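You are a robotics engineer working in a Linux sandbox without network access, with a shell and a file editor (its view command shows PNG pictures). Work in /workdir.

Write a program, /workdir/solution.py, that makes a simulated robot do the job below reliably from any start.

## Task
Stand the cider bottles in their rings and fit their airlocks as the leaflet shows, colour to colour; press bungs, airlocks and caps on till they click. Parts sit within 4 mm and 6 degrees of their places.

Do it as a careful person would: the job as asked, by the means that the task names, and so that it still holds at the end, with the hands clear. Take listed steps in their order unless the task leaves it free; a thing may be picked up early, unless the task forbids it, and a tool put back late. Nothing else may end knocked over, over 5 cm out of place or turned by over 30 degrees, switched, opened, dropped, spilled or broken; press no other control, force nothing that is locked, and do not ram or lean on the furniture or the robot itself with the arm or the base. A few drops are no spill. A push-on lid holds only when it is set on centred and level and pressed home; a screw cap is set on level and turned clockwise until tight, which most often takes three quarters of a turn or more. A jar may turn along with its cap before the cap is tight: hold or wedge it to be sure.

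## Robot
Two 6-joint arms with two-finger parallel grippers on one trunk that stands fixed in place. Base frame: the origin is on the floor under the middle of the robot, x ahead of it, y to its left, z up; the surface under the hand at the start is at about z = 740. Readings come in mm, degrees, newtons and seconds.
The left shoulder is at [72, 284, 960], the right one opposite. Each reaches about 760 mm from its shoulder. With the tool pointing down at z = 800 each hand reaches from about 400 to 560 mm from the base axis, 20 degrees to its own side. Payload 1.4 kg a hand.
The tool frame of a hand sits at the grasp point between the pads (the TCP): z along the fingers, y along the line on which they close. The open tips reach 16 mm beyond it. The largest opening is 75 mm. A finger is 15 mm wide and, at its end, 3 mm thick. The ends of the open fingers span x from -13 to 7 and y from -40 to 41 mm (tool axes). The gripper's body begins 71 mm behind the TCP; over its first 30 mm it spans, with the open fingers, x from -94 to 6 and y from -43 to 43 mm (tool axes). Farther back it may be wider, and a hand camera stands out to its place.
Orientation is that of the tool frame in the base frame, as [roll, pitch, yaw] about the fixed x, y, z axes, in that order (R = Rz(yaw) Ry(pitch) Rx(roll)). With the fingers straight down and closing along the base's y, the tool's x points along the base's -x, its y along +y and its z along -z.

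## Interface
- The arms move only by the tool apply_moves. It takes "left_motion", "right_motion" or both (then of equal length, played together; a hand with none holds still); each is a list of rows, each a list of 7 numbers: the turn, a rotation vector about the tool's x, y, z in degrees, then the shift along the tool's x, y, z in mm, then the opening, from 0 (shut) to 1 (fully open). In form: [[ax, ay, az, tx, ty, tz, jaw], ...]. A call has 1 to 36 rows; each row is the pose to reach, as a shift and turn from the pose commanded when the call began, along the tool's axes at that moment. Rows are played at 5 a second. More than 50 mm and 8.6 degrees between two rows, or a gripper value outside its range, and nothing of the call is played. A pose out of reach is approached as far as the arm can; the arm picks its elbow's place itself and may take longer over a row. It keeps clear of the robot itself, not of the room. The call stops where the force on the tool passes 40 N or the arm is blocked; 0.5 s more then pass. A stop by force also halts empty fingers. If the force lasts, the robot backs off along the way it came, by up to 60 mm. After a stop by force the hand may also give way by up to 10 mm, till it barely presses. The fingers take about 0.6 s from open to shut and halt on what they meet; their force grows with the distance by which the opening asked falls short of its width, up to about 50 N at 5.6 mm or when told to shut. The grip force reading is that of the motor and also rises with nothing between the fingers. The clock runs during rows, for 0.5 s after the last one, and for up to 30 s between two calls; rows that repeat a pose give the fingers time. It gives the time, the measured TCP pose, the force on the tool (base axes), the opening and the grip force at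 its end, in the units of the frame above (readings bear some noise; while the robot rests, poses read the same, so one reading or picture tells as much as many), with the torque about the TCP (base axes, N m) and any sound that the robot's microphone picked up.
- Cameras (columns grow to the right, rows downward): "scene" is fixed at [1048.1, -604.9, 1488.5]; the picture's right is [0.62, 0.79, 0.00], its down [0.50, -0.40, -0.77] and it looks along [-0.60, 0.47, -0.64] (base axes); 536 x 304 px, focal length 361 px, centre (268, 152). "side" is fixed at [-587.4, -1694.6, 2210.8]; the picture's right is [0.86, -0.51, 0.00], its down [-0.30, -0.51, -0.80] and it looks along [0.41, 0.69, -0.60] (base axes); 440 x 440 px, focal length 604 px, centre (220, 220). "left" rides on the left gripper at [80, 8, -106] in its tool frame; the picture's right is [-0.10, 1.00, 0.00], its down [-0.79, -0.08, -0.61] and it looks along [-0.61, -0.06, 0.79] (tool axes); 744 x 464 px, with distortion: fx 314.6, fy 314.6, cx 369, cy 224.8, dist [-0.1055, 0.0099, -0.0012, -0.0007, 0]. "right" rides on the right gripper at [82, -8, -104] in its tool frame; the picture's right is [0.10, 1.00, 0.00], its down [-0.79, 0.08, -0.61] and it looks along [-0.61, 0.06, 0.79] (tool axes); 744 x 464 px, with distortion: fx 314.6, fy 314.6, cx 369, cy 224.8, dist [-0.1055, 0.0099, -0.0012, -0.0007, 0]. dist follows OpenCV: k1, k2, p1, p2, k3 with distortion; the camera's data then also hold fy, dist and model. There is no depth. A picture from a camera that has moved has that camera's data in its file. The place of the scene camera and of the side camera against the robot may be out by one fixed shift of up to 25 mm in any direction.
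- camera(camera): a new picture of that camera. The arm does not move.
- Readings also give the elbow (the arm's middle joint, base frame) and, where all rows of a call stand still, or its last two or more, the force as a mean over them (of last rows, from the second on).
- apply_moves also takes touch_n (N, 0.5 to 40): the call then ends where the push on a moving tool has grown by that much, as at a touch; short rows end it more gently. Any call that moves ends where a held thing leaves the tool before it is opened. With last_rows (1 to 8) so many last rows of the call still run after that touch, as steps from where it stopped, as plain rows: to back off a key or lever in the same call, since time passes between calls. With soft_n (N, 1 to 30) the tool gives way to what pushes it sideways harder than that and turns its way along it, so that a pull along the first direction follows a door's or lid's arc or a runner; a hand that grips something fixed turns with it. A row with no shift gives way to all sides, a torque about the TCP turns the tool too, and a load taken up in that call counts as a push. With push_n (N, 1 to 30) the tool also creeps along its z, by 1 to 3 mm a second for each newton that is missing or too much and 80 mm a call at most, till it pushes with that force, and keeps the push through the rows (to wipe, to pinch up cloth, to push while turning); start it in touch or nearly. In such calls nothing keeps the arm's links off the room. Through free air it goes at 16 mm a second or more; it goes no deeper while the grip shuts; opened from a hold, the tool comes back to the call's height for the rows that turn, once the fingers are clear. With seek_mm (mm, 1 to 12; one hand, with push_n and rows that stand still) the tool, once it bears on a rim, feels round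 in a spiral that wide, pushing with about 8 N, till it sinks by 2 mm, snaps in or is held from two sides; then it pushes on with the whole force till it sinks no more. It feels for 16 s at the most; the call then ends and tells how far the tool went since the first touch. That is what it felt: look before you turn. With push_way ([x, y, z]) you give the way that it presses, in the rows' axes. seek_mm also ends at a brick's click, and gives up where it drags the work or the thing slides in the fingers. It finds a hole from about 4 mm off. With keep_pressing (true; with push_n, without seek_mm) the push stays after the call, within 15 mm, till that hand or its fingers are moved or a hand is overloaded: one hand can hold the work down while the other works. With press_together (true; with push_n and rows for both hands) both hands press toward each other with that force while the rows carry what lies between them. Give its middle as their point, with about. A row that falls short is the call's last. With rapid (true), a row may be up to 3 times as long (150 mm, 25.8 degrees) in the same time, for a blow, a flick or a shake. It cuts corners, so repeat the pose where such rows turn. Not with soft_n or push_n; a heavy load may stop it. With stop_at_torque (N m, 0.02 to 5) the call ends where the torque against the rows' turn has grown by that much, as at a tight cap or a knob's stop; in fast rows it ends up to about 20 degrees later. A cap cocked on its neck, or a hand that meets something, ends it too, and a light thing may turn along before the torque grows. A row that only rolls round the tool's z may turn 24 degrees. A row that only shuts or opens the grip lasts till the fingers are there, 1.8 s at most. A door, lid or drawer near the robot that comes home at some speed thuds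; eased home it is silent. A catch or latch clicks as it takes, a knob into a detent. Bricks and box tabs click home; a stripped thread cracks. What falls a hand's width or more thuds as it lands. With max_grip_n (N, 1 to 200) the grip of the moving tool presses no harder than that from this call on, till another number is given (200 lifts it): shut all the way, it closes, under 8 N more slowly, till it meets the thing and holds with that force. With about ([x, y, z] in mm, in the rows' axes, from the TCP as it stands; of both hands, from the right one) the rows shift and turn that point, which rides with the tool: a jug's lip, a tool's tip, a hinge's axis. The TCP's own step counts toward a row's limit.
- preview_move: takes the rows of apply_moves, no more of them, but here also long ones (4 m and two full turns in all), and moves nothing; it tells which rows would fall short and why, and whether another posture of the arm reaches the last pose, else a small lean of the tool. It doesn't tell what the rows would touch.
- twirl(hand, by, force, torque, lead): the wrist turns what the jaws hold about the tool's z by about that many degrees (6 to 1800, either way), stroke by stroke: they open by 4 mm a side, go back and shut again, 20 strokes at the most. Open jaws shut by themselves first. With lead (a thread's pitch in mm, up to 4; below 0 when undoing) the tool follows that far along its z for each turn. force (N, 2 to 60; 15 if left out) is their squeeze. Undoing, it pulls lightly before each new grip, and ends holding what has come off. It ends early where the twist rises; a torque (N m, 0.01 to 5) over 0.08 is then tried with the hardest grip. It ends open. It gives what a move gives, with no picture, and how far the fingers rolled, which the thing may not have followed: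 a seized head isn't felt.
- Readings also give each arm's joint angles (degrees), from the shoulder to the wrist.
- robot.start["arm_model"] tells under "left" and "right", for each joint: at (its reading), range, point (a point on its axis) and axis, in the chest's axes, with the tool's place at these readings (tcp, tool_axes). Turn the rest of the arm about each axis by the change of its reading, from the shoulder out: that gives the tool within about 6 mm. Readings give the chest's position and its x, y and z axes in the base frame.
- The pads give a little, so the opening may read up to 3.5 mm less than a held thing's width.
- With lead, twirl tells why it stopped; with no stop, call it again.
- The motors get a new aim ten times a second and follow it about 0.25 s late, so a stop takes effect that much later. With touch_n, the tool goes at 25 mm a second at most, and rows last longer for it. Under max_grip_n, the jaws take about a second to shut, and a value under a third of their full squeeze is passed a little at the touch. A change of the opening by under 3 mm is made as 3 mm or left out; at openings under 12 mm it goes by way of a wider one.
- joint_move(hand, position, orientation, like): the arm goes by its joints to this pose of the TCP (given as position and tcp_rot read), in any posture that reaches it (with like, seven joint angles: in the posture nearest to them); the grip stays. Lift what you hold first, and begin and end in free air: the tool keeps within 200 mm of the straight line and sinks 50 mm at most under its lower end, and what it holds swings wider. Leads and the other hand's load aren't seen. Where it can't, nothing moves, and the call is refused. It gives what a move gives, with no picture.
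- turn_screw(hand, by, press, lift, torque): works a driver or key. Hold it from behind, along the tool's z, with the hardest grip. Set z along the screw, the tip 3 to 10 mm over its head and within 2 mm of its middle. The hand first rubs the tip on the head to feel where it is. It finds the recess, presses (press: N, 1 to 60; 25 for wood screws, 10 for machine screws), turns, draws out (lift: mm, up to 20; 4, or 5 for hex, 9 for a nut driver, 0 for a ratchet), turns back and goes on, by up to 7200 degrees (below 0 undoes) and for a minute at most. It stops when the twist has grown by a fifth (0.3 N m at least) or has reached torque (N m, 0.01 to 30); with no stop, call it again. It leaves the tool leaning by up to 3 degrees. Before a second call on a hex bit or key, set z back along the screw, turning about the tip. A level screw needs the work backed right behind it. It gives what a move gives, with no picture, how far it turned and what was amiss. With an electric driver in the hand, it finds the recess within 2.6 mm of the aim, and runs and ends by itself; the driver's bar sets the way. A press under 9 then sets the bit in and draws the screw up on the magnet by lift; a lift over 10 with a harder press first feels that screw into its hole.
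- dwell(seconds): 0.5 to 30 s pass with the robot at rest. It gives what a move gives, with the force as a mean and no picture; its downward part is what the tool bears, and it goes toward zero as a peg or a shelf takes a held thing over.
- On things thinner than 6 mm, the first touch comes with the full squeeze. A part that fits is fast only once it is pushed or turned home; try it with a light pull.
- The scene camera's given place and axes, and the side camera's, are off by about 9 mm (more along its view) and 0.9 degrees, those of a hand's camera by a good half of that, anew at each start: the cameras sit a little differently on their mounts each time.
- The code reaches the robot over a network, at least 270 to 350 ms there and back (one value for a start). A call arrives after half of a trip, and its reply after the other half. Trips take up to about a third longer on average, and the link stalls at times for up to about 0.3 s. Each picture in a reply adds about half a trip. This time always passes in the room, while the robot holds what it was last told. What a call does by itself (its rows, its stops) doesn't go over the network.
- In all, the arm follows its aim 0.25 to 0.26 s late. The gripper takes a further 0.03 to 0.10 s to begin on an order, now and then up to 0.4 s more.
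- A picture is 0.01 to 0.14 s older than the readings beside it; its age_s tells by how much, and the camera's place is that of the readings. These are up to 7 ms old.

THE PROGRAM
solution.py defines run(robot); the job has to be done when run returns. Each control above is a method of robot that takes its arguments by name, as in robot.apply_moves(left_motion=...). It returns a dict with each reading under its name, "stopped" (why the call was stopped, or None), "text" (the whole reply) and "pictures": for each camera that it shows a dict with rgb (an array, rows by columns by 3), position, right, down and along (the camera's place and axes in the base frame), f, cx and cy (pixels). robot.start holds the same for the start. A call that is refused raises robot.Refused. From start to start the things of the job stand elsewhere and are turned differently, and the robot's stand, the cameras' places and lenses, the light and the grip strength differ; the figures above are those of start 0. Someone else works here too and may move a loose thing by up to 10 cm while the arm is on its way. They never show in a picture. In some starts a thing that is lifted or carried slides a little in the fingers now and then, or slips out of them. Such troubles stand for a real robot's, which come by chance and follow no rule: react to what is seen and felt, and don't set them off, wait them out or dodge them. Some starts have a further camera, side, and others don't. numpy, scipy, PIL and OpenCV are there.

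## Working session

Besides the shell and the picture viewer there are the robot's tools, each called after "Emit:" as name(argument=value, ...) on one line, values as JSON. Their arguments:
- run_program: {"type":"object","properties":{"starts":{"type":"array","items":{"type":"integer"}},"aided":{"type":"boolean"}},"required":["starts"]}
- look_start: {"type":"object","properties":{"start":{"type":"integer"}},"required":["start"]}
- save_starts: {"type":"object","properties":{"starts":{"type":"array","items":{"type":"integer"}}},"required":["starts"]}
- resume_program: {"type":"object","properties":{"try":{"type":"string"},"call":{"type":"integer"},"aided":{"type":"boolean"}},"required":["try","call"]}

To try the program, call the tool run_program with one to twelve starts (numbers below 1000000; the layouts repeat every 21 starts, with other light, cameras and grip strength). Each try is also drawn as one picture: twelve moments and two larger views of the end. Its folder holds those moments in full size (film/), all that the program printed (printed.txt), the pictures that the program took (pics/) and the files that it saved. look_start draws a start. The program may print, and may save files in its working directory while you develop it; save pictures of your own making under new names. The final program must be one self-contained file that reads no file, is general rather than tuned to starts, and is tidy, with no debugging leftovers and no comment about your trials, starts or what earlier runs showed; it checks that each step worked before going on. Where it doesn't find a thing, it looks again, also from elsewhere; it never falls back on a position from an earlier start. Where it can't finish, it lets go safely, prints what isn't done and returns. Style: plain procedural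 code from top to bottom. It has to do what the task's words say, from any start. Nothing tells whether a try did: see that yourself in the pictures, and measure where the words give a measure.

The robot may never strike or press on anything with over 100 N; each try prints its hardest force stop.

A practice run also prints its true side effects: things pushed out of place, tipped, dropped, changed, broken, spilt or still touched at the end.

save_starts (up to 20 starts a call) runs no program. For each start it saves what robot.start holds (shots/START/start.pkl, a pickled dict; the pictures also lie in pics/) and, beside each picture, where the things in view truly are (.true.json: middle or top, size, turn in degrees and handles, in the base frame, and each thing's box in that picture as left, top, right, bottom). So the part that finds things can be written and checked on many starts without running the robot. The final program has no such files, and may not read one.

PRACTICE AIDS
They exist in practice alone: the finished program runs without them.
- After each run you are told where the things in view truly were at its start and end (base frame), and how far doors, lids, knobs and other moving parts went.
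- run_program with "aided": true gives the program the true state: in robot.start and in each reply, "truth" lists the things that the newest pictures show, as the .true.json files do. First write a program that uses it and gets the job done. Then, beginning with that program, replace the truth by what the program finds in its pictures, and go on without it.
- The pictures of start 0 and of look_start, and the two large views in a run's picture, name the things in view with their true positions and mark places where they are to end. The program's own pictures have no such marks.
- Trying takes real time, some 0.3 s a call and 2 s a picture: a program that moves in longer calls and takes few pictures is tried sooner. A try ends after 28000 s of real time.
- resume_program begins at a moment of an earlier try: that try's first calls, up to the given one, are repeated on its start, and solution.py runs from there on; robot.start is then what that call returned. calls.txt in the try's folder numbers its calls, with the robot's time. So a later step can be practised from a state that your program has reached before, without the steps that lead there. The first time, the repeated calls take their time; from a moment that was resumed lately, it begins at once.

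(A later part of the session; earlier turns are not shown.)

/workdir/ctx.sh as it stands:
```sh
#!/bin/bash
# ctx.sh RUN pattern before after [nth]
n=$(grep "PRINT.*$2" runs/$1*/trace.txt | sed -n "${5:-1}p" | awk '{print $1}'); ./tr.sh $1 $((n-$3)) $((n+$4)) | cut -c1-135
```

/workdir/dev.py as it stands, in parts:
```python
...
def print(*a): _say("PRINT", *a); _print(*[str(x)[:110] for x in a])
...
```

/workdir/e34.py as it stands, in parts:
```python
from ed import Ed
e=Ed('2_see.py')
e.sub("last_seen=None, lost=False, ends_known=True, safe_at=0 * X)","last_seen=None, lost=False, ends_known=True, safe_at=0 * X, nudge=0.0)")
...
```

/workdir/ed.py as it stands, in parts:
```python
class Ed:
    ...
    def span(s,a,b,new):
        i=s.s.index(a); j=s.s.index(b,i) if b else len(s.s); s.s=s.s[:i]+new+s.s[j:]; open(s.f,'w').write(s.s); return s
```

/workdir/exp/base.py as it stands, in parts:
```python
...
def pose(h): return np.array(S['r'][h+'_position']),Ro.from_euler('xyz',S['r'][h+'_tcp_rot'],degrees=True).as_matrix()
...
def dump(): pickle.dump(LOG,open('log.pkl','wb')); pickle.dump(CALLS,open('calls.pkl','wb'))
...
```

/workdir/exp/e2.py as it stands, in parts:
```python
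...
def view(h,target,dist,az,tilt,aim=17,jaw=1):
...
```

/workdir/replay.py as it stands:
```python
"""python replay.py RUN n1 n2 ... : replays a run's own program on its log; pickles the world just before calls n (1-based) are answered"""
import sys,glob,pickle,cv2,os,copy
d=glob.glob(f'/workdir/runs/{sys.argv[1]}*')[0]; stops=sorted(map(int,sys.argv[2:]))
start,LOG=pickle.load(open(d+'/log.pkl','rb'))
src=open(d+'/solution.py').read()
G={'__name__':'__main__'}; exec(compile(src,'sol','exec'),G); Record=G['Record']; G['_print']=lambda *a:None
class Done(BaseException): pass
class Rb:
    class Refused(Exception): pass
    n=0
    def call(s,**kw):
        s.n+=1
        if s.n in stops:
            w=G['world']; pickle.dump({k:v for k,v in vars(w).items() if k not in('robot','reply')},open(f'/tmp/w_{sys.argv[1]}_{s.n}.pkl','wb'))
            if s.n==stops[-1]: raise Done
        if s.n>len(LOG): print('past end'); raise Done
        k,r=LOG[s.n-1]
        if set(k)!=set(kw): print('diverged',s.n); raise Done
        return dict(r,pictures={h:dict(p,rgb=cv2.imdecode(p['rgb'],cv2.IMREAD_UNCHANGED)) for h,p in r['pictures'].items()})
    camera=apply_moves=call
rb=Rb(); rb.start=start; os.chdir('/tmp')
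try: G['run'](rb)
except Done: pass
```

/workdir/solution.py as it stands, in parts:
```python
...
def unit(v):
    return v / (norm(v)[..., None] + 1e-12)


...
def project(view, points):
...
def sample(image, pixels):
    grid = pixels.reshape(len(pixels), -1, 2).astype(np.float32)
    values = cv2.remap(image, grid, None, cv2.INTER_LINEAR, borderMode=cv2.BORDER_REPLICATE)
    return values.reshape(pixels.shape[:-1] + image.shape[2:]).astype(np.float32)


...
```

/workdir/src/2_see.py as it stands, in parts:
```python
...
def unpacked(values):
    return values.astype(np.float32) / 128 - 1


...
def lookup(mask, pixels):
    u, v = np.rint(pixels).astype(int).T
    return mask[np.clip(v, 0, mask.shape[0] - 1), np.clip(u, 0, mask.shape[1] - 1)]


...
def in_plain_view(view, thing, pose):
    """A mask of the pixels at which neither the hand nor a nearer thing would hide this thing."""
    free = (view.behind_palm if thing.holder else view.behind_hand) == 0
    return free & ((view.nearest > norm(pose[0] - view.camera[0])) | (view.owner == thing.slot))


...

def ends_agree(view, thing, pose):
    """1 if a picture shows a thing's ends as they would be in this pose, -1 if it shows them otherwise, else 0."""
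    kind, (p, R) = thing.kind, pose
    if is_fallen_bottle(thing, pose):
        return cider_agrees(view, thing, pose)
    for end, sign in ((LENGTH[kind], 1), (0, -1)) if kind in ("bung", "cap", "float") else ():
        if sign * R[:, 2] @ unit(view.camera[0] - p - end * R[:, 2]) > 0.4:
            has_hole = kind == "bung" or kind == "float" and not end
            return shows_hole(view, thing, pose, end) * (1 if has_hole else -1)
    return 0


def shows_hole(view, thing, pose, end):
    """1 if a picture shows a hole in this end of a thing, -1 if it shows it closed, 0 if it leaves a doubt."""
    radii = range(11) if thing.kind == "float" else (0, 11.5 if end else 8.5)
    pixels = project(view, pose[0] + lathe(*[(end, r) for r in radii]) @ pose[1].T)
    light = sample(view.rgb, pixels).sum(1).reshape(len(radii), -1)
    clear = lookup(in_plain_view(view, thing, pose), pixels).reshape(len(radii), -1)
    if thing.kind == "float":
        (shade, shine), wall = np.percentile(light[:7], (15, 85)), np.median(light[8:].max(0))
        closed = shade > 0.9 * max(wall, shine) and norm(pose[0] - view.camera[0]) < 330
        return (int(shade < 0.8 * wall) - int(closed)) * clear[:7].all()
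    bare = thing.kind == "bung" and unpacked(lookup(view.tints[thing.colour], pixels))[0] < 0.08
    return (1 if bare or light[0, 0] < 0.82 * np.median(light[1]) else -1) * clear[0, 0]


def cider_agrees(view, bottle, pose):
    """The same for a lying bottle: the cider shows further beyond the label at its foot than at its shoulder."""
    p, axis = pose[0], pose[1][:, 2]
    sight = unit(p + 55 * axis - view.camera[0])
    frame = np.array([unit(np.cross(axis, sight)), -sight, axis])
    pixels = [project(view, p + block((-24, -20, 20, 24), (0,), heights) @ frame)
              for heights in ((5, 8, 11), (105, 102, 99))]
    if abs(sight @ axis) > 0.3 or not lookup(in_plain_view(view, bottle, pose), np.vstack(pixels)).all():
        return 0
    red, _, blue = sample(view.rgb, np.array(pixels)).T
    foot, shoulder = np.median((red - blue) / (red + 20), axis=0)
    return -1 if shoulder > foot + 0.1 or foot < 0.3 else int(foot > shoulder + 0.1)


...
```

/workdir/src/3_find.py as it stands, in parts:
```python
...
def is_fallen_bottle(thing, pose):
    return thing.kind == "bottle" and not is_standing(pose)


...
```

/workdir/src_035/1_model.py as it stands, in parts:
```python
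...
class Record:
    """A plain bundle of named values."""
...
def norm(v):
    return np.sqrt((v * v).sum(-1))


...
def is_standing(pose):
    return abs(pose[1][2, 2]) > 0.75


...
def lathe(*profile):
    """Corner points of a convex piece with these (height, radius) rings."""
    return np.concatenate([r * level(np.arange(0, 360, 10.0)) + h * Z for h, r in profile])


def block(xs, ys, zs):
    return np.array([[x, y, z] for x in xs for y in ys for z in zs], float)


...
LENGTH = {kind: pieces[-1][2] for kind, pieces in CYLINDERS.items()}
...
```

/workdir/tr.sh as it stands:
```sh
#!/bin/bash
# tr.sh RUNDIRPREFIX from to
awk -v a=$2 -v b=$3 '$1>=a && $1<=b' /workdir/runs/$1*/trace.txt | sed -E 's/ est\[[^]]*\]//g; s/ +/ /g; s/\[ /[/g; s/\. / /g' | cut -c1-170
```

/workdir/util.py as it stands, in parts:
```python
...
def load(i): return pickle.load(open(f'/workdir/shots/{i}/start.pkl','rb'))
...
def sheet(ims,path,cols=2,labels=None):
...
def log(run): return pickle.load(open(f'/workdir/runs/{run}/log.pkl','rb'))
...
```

```bash
cd /workdir && ./ctx.sh 036_start448 "float: it slipped" 0 175 | grep -v "settle\|dip False" | awk 'NR<28 || NR>44' | cut -c1-150 | head -70; grep PRINT runs/036_start429/trace.txt | head -6; ./ctx.sh 036_start429 "does not go in" 28 1 | grep -v settle | tail -14
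```

```text
471 963.7 set_jaws w0.0 f15.4
471 963.7 PRINT white float: it slipped from the fingers
471 963.7 recover 
472 965.4 set_jaws w20.0 f0.1
472 965.4 search flo-w 
478 982.4 locate flo-w 1.0 t92 err[1.8 -1.5 0.4] t89
478 982.4 inspect flo-w 
480 986.1 locate cap-b 1.0 t0 err[3.3 -1.7 -0 ] t0
480 986.1 look flo-w[0.98 n48 s0.8] t92 err[1.8 -1.6 0.6] t89
480 986.1 pick flo-w ('l', [-14.0, 498.0, 760.0, 64.0, 16.0, 0.0], np.float64(22.0))
482 991.5 look flo-w[0.93 n70 s0.9] t92 err[1.5 -1.8 0.7] t89
484 994.4 look flo-w[0.95 n81 s1.1] t91 err[1.5 -1.8 0.6] t89
488 1001.9 set_jaws w20.2 f9.0
489 1004.2 put_down left 
490 1004.2 look flo-w[0.90 n81 s0.9] t90 err[2.3 -0.9 -0.2] t89
494 1023.1 look flo-w[0.89 n80 s0.6] t91 err[5.8 6.9 -0.2] t89
497 1028.8 set_jaws w40.2 f0.2
498 1030.8 pick flo-w ('l', [55.0, 365.0, 760.0, -0.0, -16.0, 0.0], np.float64(22.0))
500 1033.8 look flo-w[0.97 n70 s2.2] t88 err[4.7 2.3 0.7] t89
502 1036.7 look flo-w[0.94 n81 s1.6] t89 err[3.9 2.6 1.2] t89
505 1043.5 set_jaws w20.0 f14.4
506 1045.8 insert left bot-g 
507 1045.8 look flo-w[0.80 n72 s2.0] t92 err[4.4 2.5 1.1] t89
510 1054.0 find_slid None t1 err[2.9 1.3 0.8] t179
510 1054.0 look flo-w[0.69 n62 s3.7] t1 err[2.9 1.3 0.8] t179 | bot-g[0.75 n47 s1.3] t0 err[3.5 -0.1 1.2] t0
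512 1056.7 look flo-w[0.78 n70 s2.8] t3 err[3.9 1.2 1.6] t178 | bot-g[0.88 n49 s1.5] t0 err[3.4 -0.1 1.2] t0
514 1060.4 dip True [-1 0.7 -5.5]
549 1113.0 sink False
551 1114.5 find_slid None t2 err[2.3 0.2 1.2] t170
551 1114.5 look flo-w[0.66 n59 s1.7] t2 err[2.3 0.2 1.2] t170 | bot-g[0.82 n47 s1.4] t0 err[3.8 1 1.2] t0
553 1118.5 dip True [-0.1 0.9 -5.1]
555 1122.8 sink False
557 1124.3 look flo-w[0.72 n65 s1.0] t0 err[1.2 0.2 1 ] t168 | bot-g[0.85 n51 s1.6] t0 err[3.8 1 1.2] t0
559 1128.2 dip True [-0.7 0.4 -4.4]
561 1132.5 sink False
563 1134.0 find_slid None t0 err[0.9 1 0.6] t168
563 1134.0 look flo-w[0.69 n62 s1.1] t0 err[0.9 1 0.6] t168 | bot-g[0.82 n49 s1.7] t0 err[3.8 1 1.2] t0
565 1137.6 dip True [0.3 0.7 -4 ]
567 1141.7 sink False
569 1143.2 find_slid None t1 err[0.6 0.2 0.8] t168
569 1143.2 look flo-w[0.62 n56 s1.5] t1 err[0.6 0.2 0.8] t168 | bot-g[0.87 n52 s1.3] t0 err[3.8 1 1.2] t0
571 1147.1 dip True [-0.1 -0.2 -5.2]
573 1151.2 sink False
575 1152.8 find_slid None t1 err[-0.6 0.7 0.3] t170
575 1152.8 look flo-w[0.67 n60 s1.3] t1 err[-0.6 0.7 0.3] t170 | bot-g[0.86 n50 s1.3] t0 err[3.9 1 1.2] t0
577 1156.6 dip True [0.6 1.5 -5.4]
579 1160.7 sink False
581 1162.2 find_slid None t2 err[-0.7 1 0.5] t171
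581 1162.2 look flo-w[0.67 n60 s1.8] t2 err[-0.7 1 0.5] t171 | bot-g[0.88 n49 s1.4] t0 err[3.9 1 1.2] t0
586 1168.7 find_slid None t2 err[-0.8 0.1 0.4] t169
586 1168.7 look flo-w[0.66 n59 s1.8] t2 err[-0.8 0.1 0.4] t169 | bot-g[0.87 n52 s1.5] t0 err[3.9 1 1.2] t0
588 1172.5 PRINT white float: it does not go in
588 1172.5 recover 
589 1174.2 put_down left 
590 1174.2 look flo-w[0.73 n66 s1.8] t1 err[-1.5 0.5 -0.2] t172
590 1174.2 PRINT white float: no free place to put it down
590 1174.2 recover 
591 1176.9 put_down left 
592 1176.9 find_slid None t1 err[-1.4 0.7 0.2] t172
592 1176.9 look flo-w[0.67 n60 s2.1] t1 err[-1.4 0.7 0.2] t172
592 1176.9 PRINT white float: no free place to put it down
592 1176.9 recover 
593 1179.6 put_down left 
594 1179.6 find_slid None t2 err[-2.1 1.4 -0.5] t172
594 1179.6 look flo-w[0.68 n61 s2.3] t2 err[-2.1 1.4 -0.5] t172
594 1179.6 PRINT white float: no free place to put it down
594 1179.6 recover 
595 1182.4 put_down left 
596 1182.4 find_slid 0.81 t1 err[5.4 1.7 2.3] t172
596 1182.4 look flo-w[0.81 n73 s2.7] t1 err[5.4 1.7 2.3] t172
275  466.8 PRINT green bung: it does not go in
406  732.7 PRINT green airlock: it has moved
619 1154.3 PRINT white float: it slipped from the fingers
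626 1167.2 PRINT white float: no hand can get at it
637 1202.0 PRINT white float: no place to look from
637 1202.0 PRINT white float: no hand can get at it
254 440.4 find_slid None t1 err[-4 1.3 1.2] t4
254 440.4 look bun-g[0.72 n66 s1.7] t1 err[-4 1.3 1.2] t4 | bot-g UNSEEN[none] t2 err[1.2 1.4 2.7] t0
258 446.3 dip False [1.3 1.2 -1.8]
260 447.8 look bun-g[0.76 n69 s1.7] t0 err[-2.9 2 0.3] t5 | bot-g UNSEEN[none] t2 err[1.2 1.4 2.7] t0
263 452.3 dip False [0.8 0.9 -1.7]
265 453.8 find_slid None t0 err[-3.1 2 0.9] t5
265 453.8 look bun-g[0.65 n60 s1.6] t0 err[-3.1 2 0.9] t5 | bot-g UNSEEN[none] t2 err[1.2 1.4 2.7] t0
268 458.6 dip False [1.8 2.3 -1 ]
270 460.0 find_slid None t1 err[-2.7 2 1.1] t5
270 460.0 look bun-g[0.68 n62 s1.8] t1 err[-2.7 2 1.1] t5 | bot-g UNSEEN[none] t2 err[1.2 1.4 2.7] t0
275 466.8 dip False [1.1 -0.5 -1.3]
275 466.8 PRINT green bung: it does not go in
275 466.8 recover 
276 468.5 put_down right 
```

```bash
cd /workdir && cat rp.py; python - <<'E'
import util,cv2,numpy as np
start,LOG=util.log('036_start448')
ims=[];lab=[]
for n in range(472,508):
    k,r=LOG[n-1]
    if 'camera' in k:
        p=r['pictures'][k['camera']]; im=cv2.imdecode(p['rgb'],-1)
        t=[t for t in r['truth'] if t['name'].endswith('float') and t['tilt']>60]
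        if not t: continue
        R=np.array([p['right'],p['down'],p['along']]); l=R@(np.array(t[0]['centre'])-p['position'])
        uv=cv2.projectPoints(l[None],np.zeros(3),np.zeros(3),np.array([[p['f'],0,p['cx']],[0,p['fy'],p['cy']],[0,0,1.]]),np.array(p['dist'],float))[0].ravel()
        rr=int(60*p['f']/l[2]); ims.append(cv2.resize(cv2.getRectSubPix(im,(2*rr,2*rr),tuple(map(float,uv))),(280,280),interpolation=cv2.INTER_CUBIC)[::-1,::-1]); lab.append(f'{n} d{np.linalg.norm(l):.0f}')
util.sheet(ims,'view/b.png',6,lab)
E
python replay.py 036_start448 478 480 481
```

```text
from off import *
import off
def load_run(run):
    d=glob.glob(f'/workdir/runs/{run}*')[0]; return pickle.load(open(d+'/log.pkl','rb'))
def pic_of(entry):
    (k,p),=entry[1]['pictures'].items(); return dict(p,rgb=cv2.imdecode(p['rgb'],cv2.IMREAD_UNCHANGED))
def state(run,n,LOG):
    vars(world).update(pickle.load(open(f'/tmp/w_{run}_{n}.pkl','rb')))
    for x in world.things: x.squash=getattr(x,"squash",0)
    (h,p),=LOG[n-1][1]['pictures'].items(); arm=world.arms[h=='right']
    v=make_view(arm,pic_of(LOG[n-1])); let_play(arm,v.q); place_camera(v); mark_hidden(v); return v
if __name__=='__main__':
    start,LOG=load_run(sys.argv[1]); n=list(map(int,sys.argv[2:]))
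    util.sheet([pic_of(LOG[k-1])['rgb'] for k in n],'view/a.png',2,n)
```

View /workdir/view/b.png

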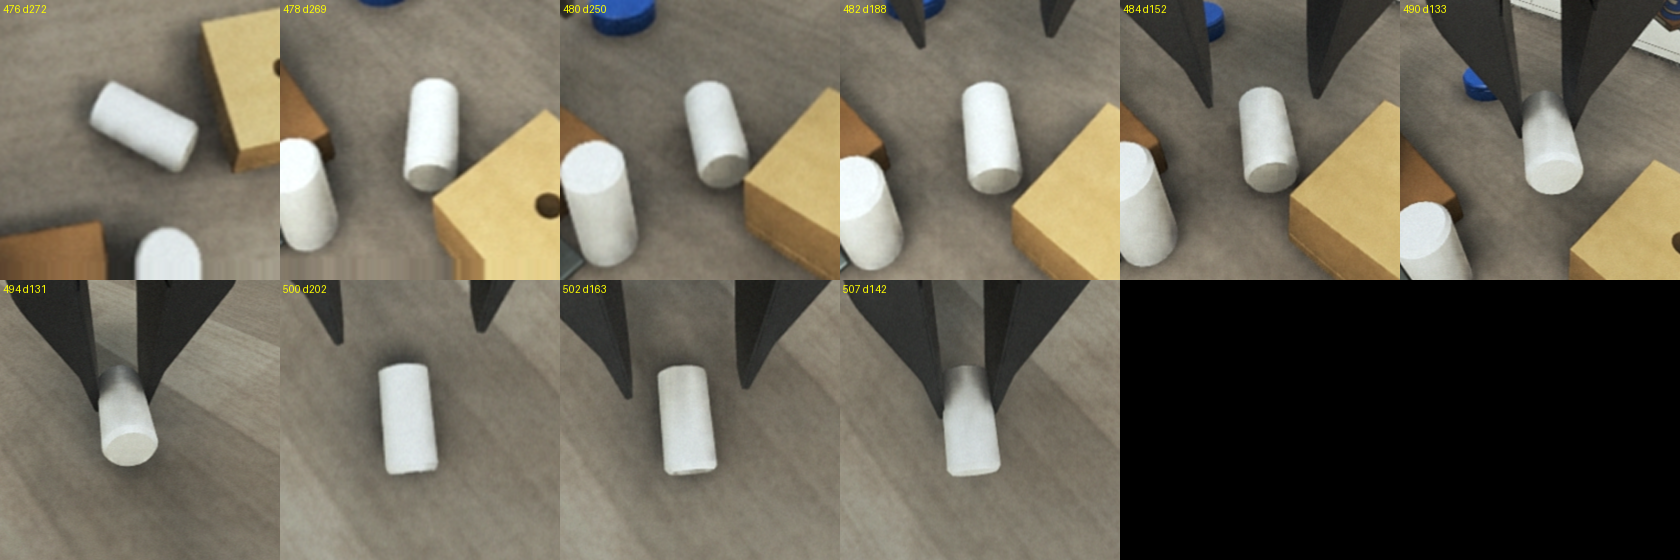

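```bash
cd /workdir && cat > ends5.py <<'E'
import sys,glob,pickle,cv2,os,numpy as np
d=glob.glob(f'/workdir/runs/{sys.argv[1]}*')[0]
start,LOG=pickle.load(open(d+'/log.pkl','rb'))
G={'__name__':'__main__'}; exec(compile(open(d+'/solution.py').read(),'sol','exec'),G); G['_print']=lambda *a:None
class Done(BaseException): pass
class Rb:
    class Refused(Exception): pass
    n=0
    def call(s,**kw):
        s.n+=1
        if s.n>len(LOG) or set(LOG[s.n-1][0])!=set(kw): raise Done
        k,r=LOG[s.n-1]
        return dict(r,pictures={h:dict(p,rgb=cv2.imdecode(p['rgb'],cv2.IMREAD_UNCHANGED),n=s.n) for h,p in r['pictures'].items()})
    camera=apply_moves=call
rb=Rb(); rb.start=start; out={}
o=G['absorb']; unit,norm,project,sample,Z=(G[k] for k in'unit norm project sample Z'.split())
def absorb(v,m):
    o(v,m)
    t=next((t for t in G['world'].things if t.kind=='float' and t.pose and m.A[:,t.slot].any()),None)
    if t and 'n' in v.lens and m.score>.7:
        p,R=G['pose_in'](v,t)
        for end,sign in((44,1),(0,-1)):
            c=p+end*R[:,2]; s=unit(v.camera[0]-c); f=sign*R[:,2]@s; dist=norm(v.camera[0]-c)
            if f>.3 and dist<480 and (abs(R[2,2])<.5 or t.holder):
                u=unit(s-R[:,2]*(R[:,2]@s)); w=np.cross(R[:,2],u); g=np.linspace(-16,16,65); a,b=np.meshgrid(g,g)
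                px=project(v,c+a[...,None]*w-b[...,None]*u)
                out[(v.lens['n'],round(c[0]/60),round(c[1]/60))]=dict(tag=f"{d[-3:]}:{v.lens['n']}",facing=f,dist=dist,held=bool(t.holder),end=end,score=m.score,face=sample(v.rgb,px),lying=abs(R[2,2])<.5,
                   clear=G['lookup'](G['in_plain_view'](v,t,(p,R)),px.reshape(-1,2)).reshape(65,65))
G['absorb']=absorb; os.chdir('/tmp')
try: G['run'](rb)
except Done: pass
pickle.dump(list(out.values()),open(f'/workdir/ends_{d[-12:]}.pkl','wb'))
E
ls runs | grep 036_ | xargs -P2 -n1 python ends5.py; python ends5.py 032_start268; ls ends_0*
```

```text
Still running in the background as job /tmp/bash_jobs.1000/0a041aa61821 (pid 19528).
```

```bash
cd /workdir && cat > ends6.py <<'E'
from off import *
D=[Record(**d) for f in sorted(glob.glob('ends_0*.pkl')) for d in pickle.load(open(f,'rb'))]
g=np.linspace(-16,16,65); A,B=np.meshgrid(g,-g); r=np.hypot(A,B)
S=[d for d in D if d.lying and not d.held and d.facing>.4 and d.clear[r<7].all() and d.dist<400]
if __name__=='__main__':
    print(len(D),len(S))
    ims=[]
    for d in S:
        im=np.zeros((122,98,3),np.uint8); im[24:]=cv2.resize(d.face.astype(np.uint8),(98,98)); ims.append(im)
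    util.sheet(ims,'view/b.png',18,['%d %s\nf%.2f d%.0f %s'%(k,d.tag,d.facing,d.dist,'T' if d.end else 'F') for k,d in enumerate(S)])
E
python ends6.py
```

```text
110 46
```

View /workdir/view/b.png

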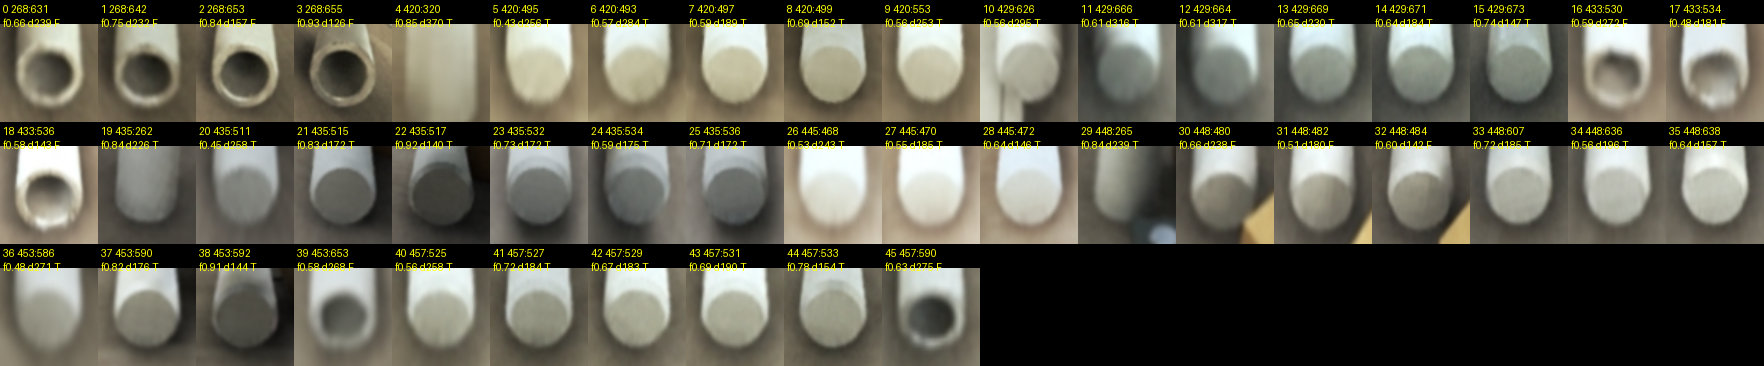

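```bash
cd /workdir && cat > ends7.py <<'E'
from ends6 import *
from scipy.ndimage import map_coordinates
def feat(face):
    L=face.sum(-1); a,b=np.meshgrid(np.arange(-4,4.1,2),np.arange(6,-9.1,-1.5)); P=map_coordinates(L,[32-2*b,32+2*a],order=1)
    return np.median(P[:5].min(0)/P[6:].max(0))
op={0,1,2,3,16,17,18,39,45}
print('open',[round(float(feat(d.face)),2) for k,d in enumerate(S) if k in op])
print('closed',sorted((round(float(feat(d.face)),2),k) for k,d in enumerate(S) if k not in op)[:8])
print('held',sorted((round(float(feat(d.face)),2),d.tag,'T' if d.end else 'F') for d in D if d.held and d.facing>.4))
O=[Record(**d) for f in('ends.pkl','ends2.pkl') for d in pickle.load(open(f,'rb'))]
print([(d.tag,round(float(feat(np.rot90(d.face))),2)) for d in O if d.lying and d.facing>.4])
print('standing',sorted((round(float(min(feat(np.rot90(d.face,k)) for k in range(4))),2),d.tag) for d in O if not d.lying and d.facing>.4)[:6])
E
python ends7.py
```

```text
open [0.34, 0.21, 0.17, 0.19, 0.45, 0.47, 0.26, 0.63, 0.32]
closed [(0.97, 38), (0.98, 22), (0.99, 21), (1.01, 5), (1.01, 43), (1.02, 9), (1.02, 20), (1.02, 37)]
held [(0.03, '268:662', 'F'), (0.05, '268:659', 'F'), (0.12, '433:543', 'F'), (0.14, '433:540', 'F'), (0.72, '433:458', 'T'), (0.76, '433:460', 'T'), (0.84, '453:554', 'T'), (0.89, '433:455', 'T'), (0.89, '457:499', 'T'), (0.9, '435:522', 'T'), (0.9, '457:501', 'T'), (0.91, '435:525', 'T'), (0.92, '429:682', 'T'), (0.93, '457:496', 'T'), (0.95, '453:601', 'T'), (0.97, '429:679', 'T'), (0.97, '448:642', 'T'), (0.98, '420:507', 'T'), (0.99, '457:541', 'T'), (1.0, '420:504', 'T'), (1.0, '445:477', 'T'), (1.0, '445:481', 'T'), (1.0, '445:543', 'T'), (1.0, '448:490', 'F'), (1.0, '457:538', 'T'), (1.02, '448:494', 'F'), (1.03, '448:645', 'T'), (1.05, '268:563',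 'T'), (1.07, '445:526', 'T'), (1.08, '445:524', 'T'), (1.09, '445:530', 'T'), (1.09, '445:547', 'T'), (1.09, '445:549', 'T'), (1.15, '268:560', 'T')]
[('45:59', 1.03), ('45:64', 0.29), ('49:59', 1.01), ('49:63', 0.77), ('212:70', 0.61), ('212:114', 1.1), ('268:631', 0.32), ('s324:73', 1.0), ('440:583', 0.77), ('440:614', 0.54), ('440:616', 0.62), ('440:868', 0.46), ('440:872', 0.45)]
standing [(0.2, 's317:331'), (0.76, 's332:475'), (0.83, 's325:515'), (0.85, 's320:443'), (0.92, 's320:479'), (0.94, 's319:453')]
```

```bash
cd /workdir && python - <<'E'
from ed import Ed
Ed('2_see.py').span('def ends_agree(','def cider_agrees(','''def ends_agree(view, thing, pose):
    """1 if a picture shows a thing's ends as they would be in this pose, -1 if it shows them otherwise, else 0."""
    kind, (p, R) = thing.kind, pose
    if is_fallen_bottle(thing, pose):
        return cider_agrees(view, thing, pose)
    for end, sign in ((LENGTH[kind], 1), (0, -1)) if kind in ("bung", "cap", "float") else ():
        if sign * R[:, 2] @ unit(view.camera[0] - p - end * R[:, 2]) > 0.4:
            verdict = (shows_hollow if kind == "float" else shows_bore)(view, thing, pose, end)
            return verdict if kind == "bung" or kind == "float" and not end else -verdict
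    return 0


def shows_bore(view, thing, pose, end):
    """1 if a picture shows a narrow hole in this end of a thing, -1 if it shows none, 0 if the end is hidden."""
    pixels = project(view, pose[0] + (Z * end + np.vstack([0 * X, lathe((0, 11.5 if end else 8.5))])) @ pose[1].T)
    if not lookup(in_plain_view(view, thing, pose), pixels)[0]:
        return 0
    light = sample(view.rgb, pixels).sum(1)
    see_through = thing.kind == "bung" and unpacked(lookup(view.tints[thing.colour], pixels))[0] < 0.08
    return 1 if see_through or light[0] < 0.82 * np.median(light[1:]) else -1


def shows_hollow(view, thing, pose, end):
    """The same for an open end: it darkens towards its depth, behind the near rim, while a closed one doesn't."""
    axis = pose[1][:, 2]
    centre = pose[0] + end * axis
    across = unit(np.cross(axis, view.camera[0] - centre))
    frame = np.array([np.cross(across, axis), across, axis])
    pixels = project(view, centre + block(np.arange(6, -10, -1.5), (-4, -2, 0, 2, 4), (0,)) @ frame)
    if not lookup(in_plain_view(view, thing, pose), pixels).all():
        return 0
    light = sample(view.rgb, pixels).sum(1).reshape(-1, 5) + 1
    shade = np.median(light[:5].min(0) / light[6:].max(0))
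    return int(shade < (0.62 if is_standing(pose) else 0.85)) - int(shade > 0.92 and norm(centre - view.camera[0]) < 330)


''')
E
awk 'length>120' src/2_see.py; cat > lc.py <<'E'
import sys,glob,pickle,numpy as np
for d in sorted(glob.glob('runs/0[123][0-9]_*/log.pkl')):
    try: start,LOG=pickle.load(open(d,'rb')); LOG[0][1]
    except Exception as e: continue
    N=[(n+1,t['tilt'],t['centre']) for n,(k,r) in enumerate(LOG) if 'camera' in k for t in r.get('truth') or [] if t['name'].endswith('cap') and t['tilt']>45 and t['centre'][2]<800]
    if N: print(d[5:-8],len(N),N[0],N[-1])
E
python lc.py
```

```text
    return int(shade < (0.62 if is_standing(pose) else 0.85)) - int(shade > 0.92 and norm(centre - view.camera[0]) < 330)
```

```bash
cd /workdir && wc -l src/*.py && awk 'length>120 {print FILENAME": "FNR}' src/*.py && grep -n "def shows_hollow" -A32 src/2_see.py
```

```text
   233 src/1_model.py
   492 src/2_see.py
   322 src/3_find.py
   488 src/4_plan.py
   263 src/5_move.py
   452 src/6_job.py
  2250 total
src/2_see.py: 465
454:def shows_hollow(view, thing, pose, end):
455-    """The same for an open end: it darkens towards its depth, behind the near rim, while a closed one doesn't."""
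456-    axis = pose[1][:, 2]
457-    centre = pose[0] + end * axis
458-    across = unit(np.cross(axis, view.camera[0] - centre))
459-    frame = np.array([np.cross(across, axis), across, axis])
460-    pixels = project(view, centre + block(np.arange(6, -10, -1.5), (-4, -2, 0, 2, 4), (0,)) @ frame)
461-    if not lookup(in_plain_view(view, thing, pose), pixels).all():
462-        return 0
463-    light = sample(view.rgb, pixels).sum(1).reshape(-1, 5) + 1
464-    shade = np.median(light[:5].min(0) / light[6:].max(0))
465-    return int(shade < (0.62 if is_standing(pose) else 0.85)) - int(shade > 0.92 and norm(centre - view.camera[0]) < 330)
466-
467-
468-def cider_agrees(view, bottle, pose):
469-    """The same for a lying bottle: the cider shows further beyond the label at its foot than at its shoulder."""
470-    p, axis = pose[0], pose[1][:, 2]
471-    sight = unit(p + 55 * axis - view.camera[0])
472-    frame = np.array([unit(np.cross(axis, sight)), -sight, axis])
473-    pixels = [project(view, p + block((-24, -20, 20, 24), (0,), heights) @ frame)
474-              for heights in ((5, 8, 11), (105, 102, 99))]
475-    if abs(sight @ axis) > 0.3 or not lookup(in_plain_view(view, bottle, pose), np.vstack(pixels)).all():
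476-        return 0
477-    red, _, blue = sample(view.rgb, np.array(pixels)).T
478-    foot, shoulder = np.median((red - blue) / (red + 20), axis=0)
479-    return -1 if shoulder > foot + 0.1 or foot < 0.3 else int(foot > shoulder + 0.1)
480-
481-
482-def calibrate_on_fingers(arm, views):
483-    """Find where the camera sits on the hand from the outline of the open fingers."""
484-    picture = dict(views[-1].lens, rgb=sum(view.rgb / np.float32(len(views)) for view in views))
485-    view = make_view(Record(**vars(arm)), picture)
486-    view.width = np.mean([view.width for view in views])
```

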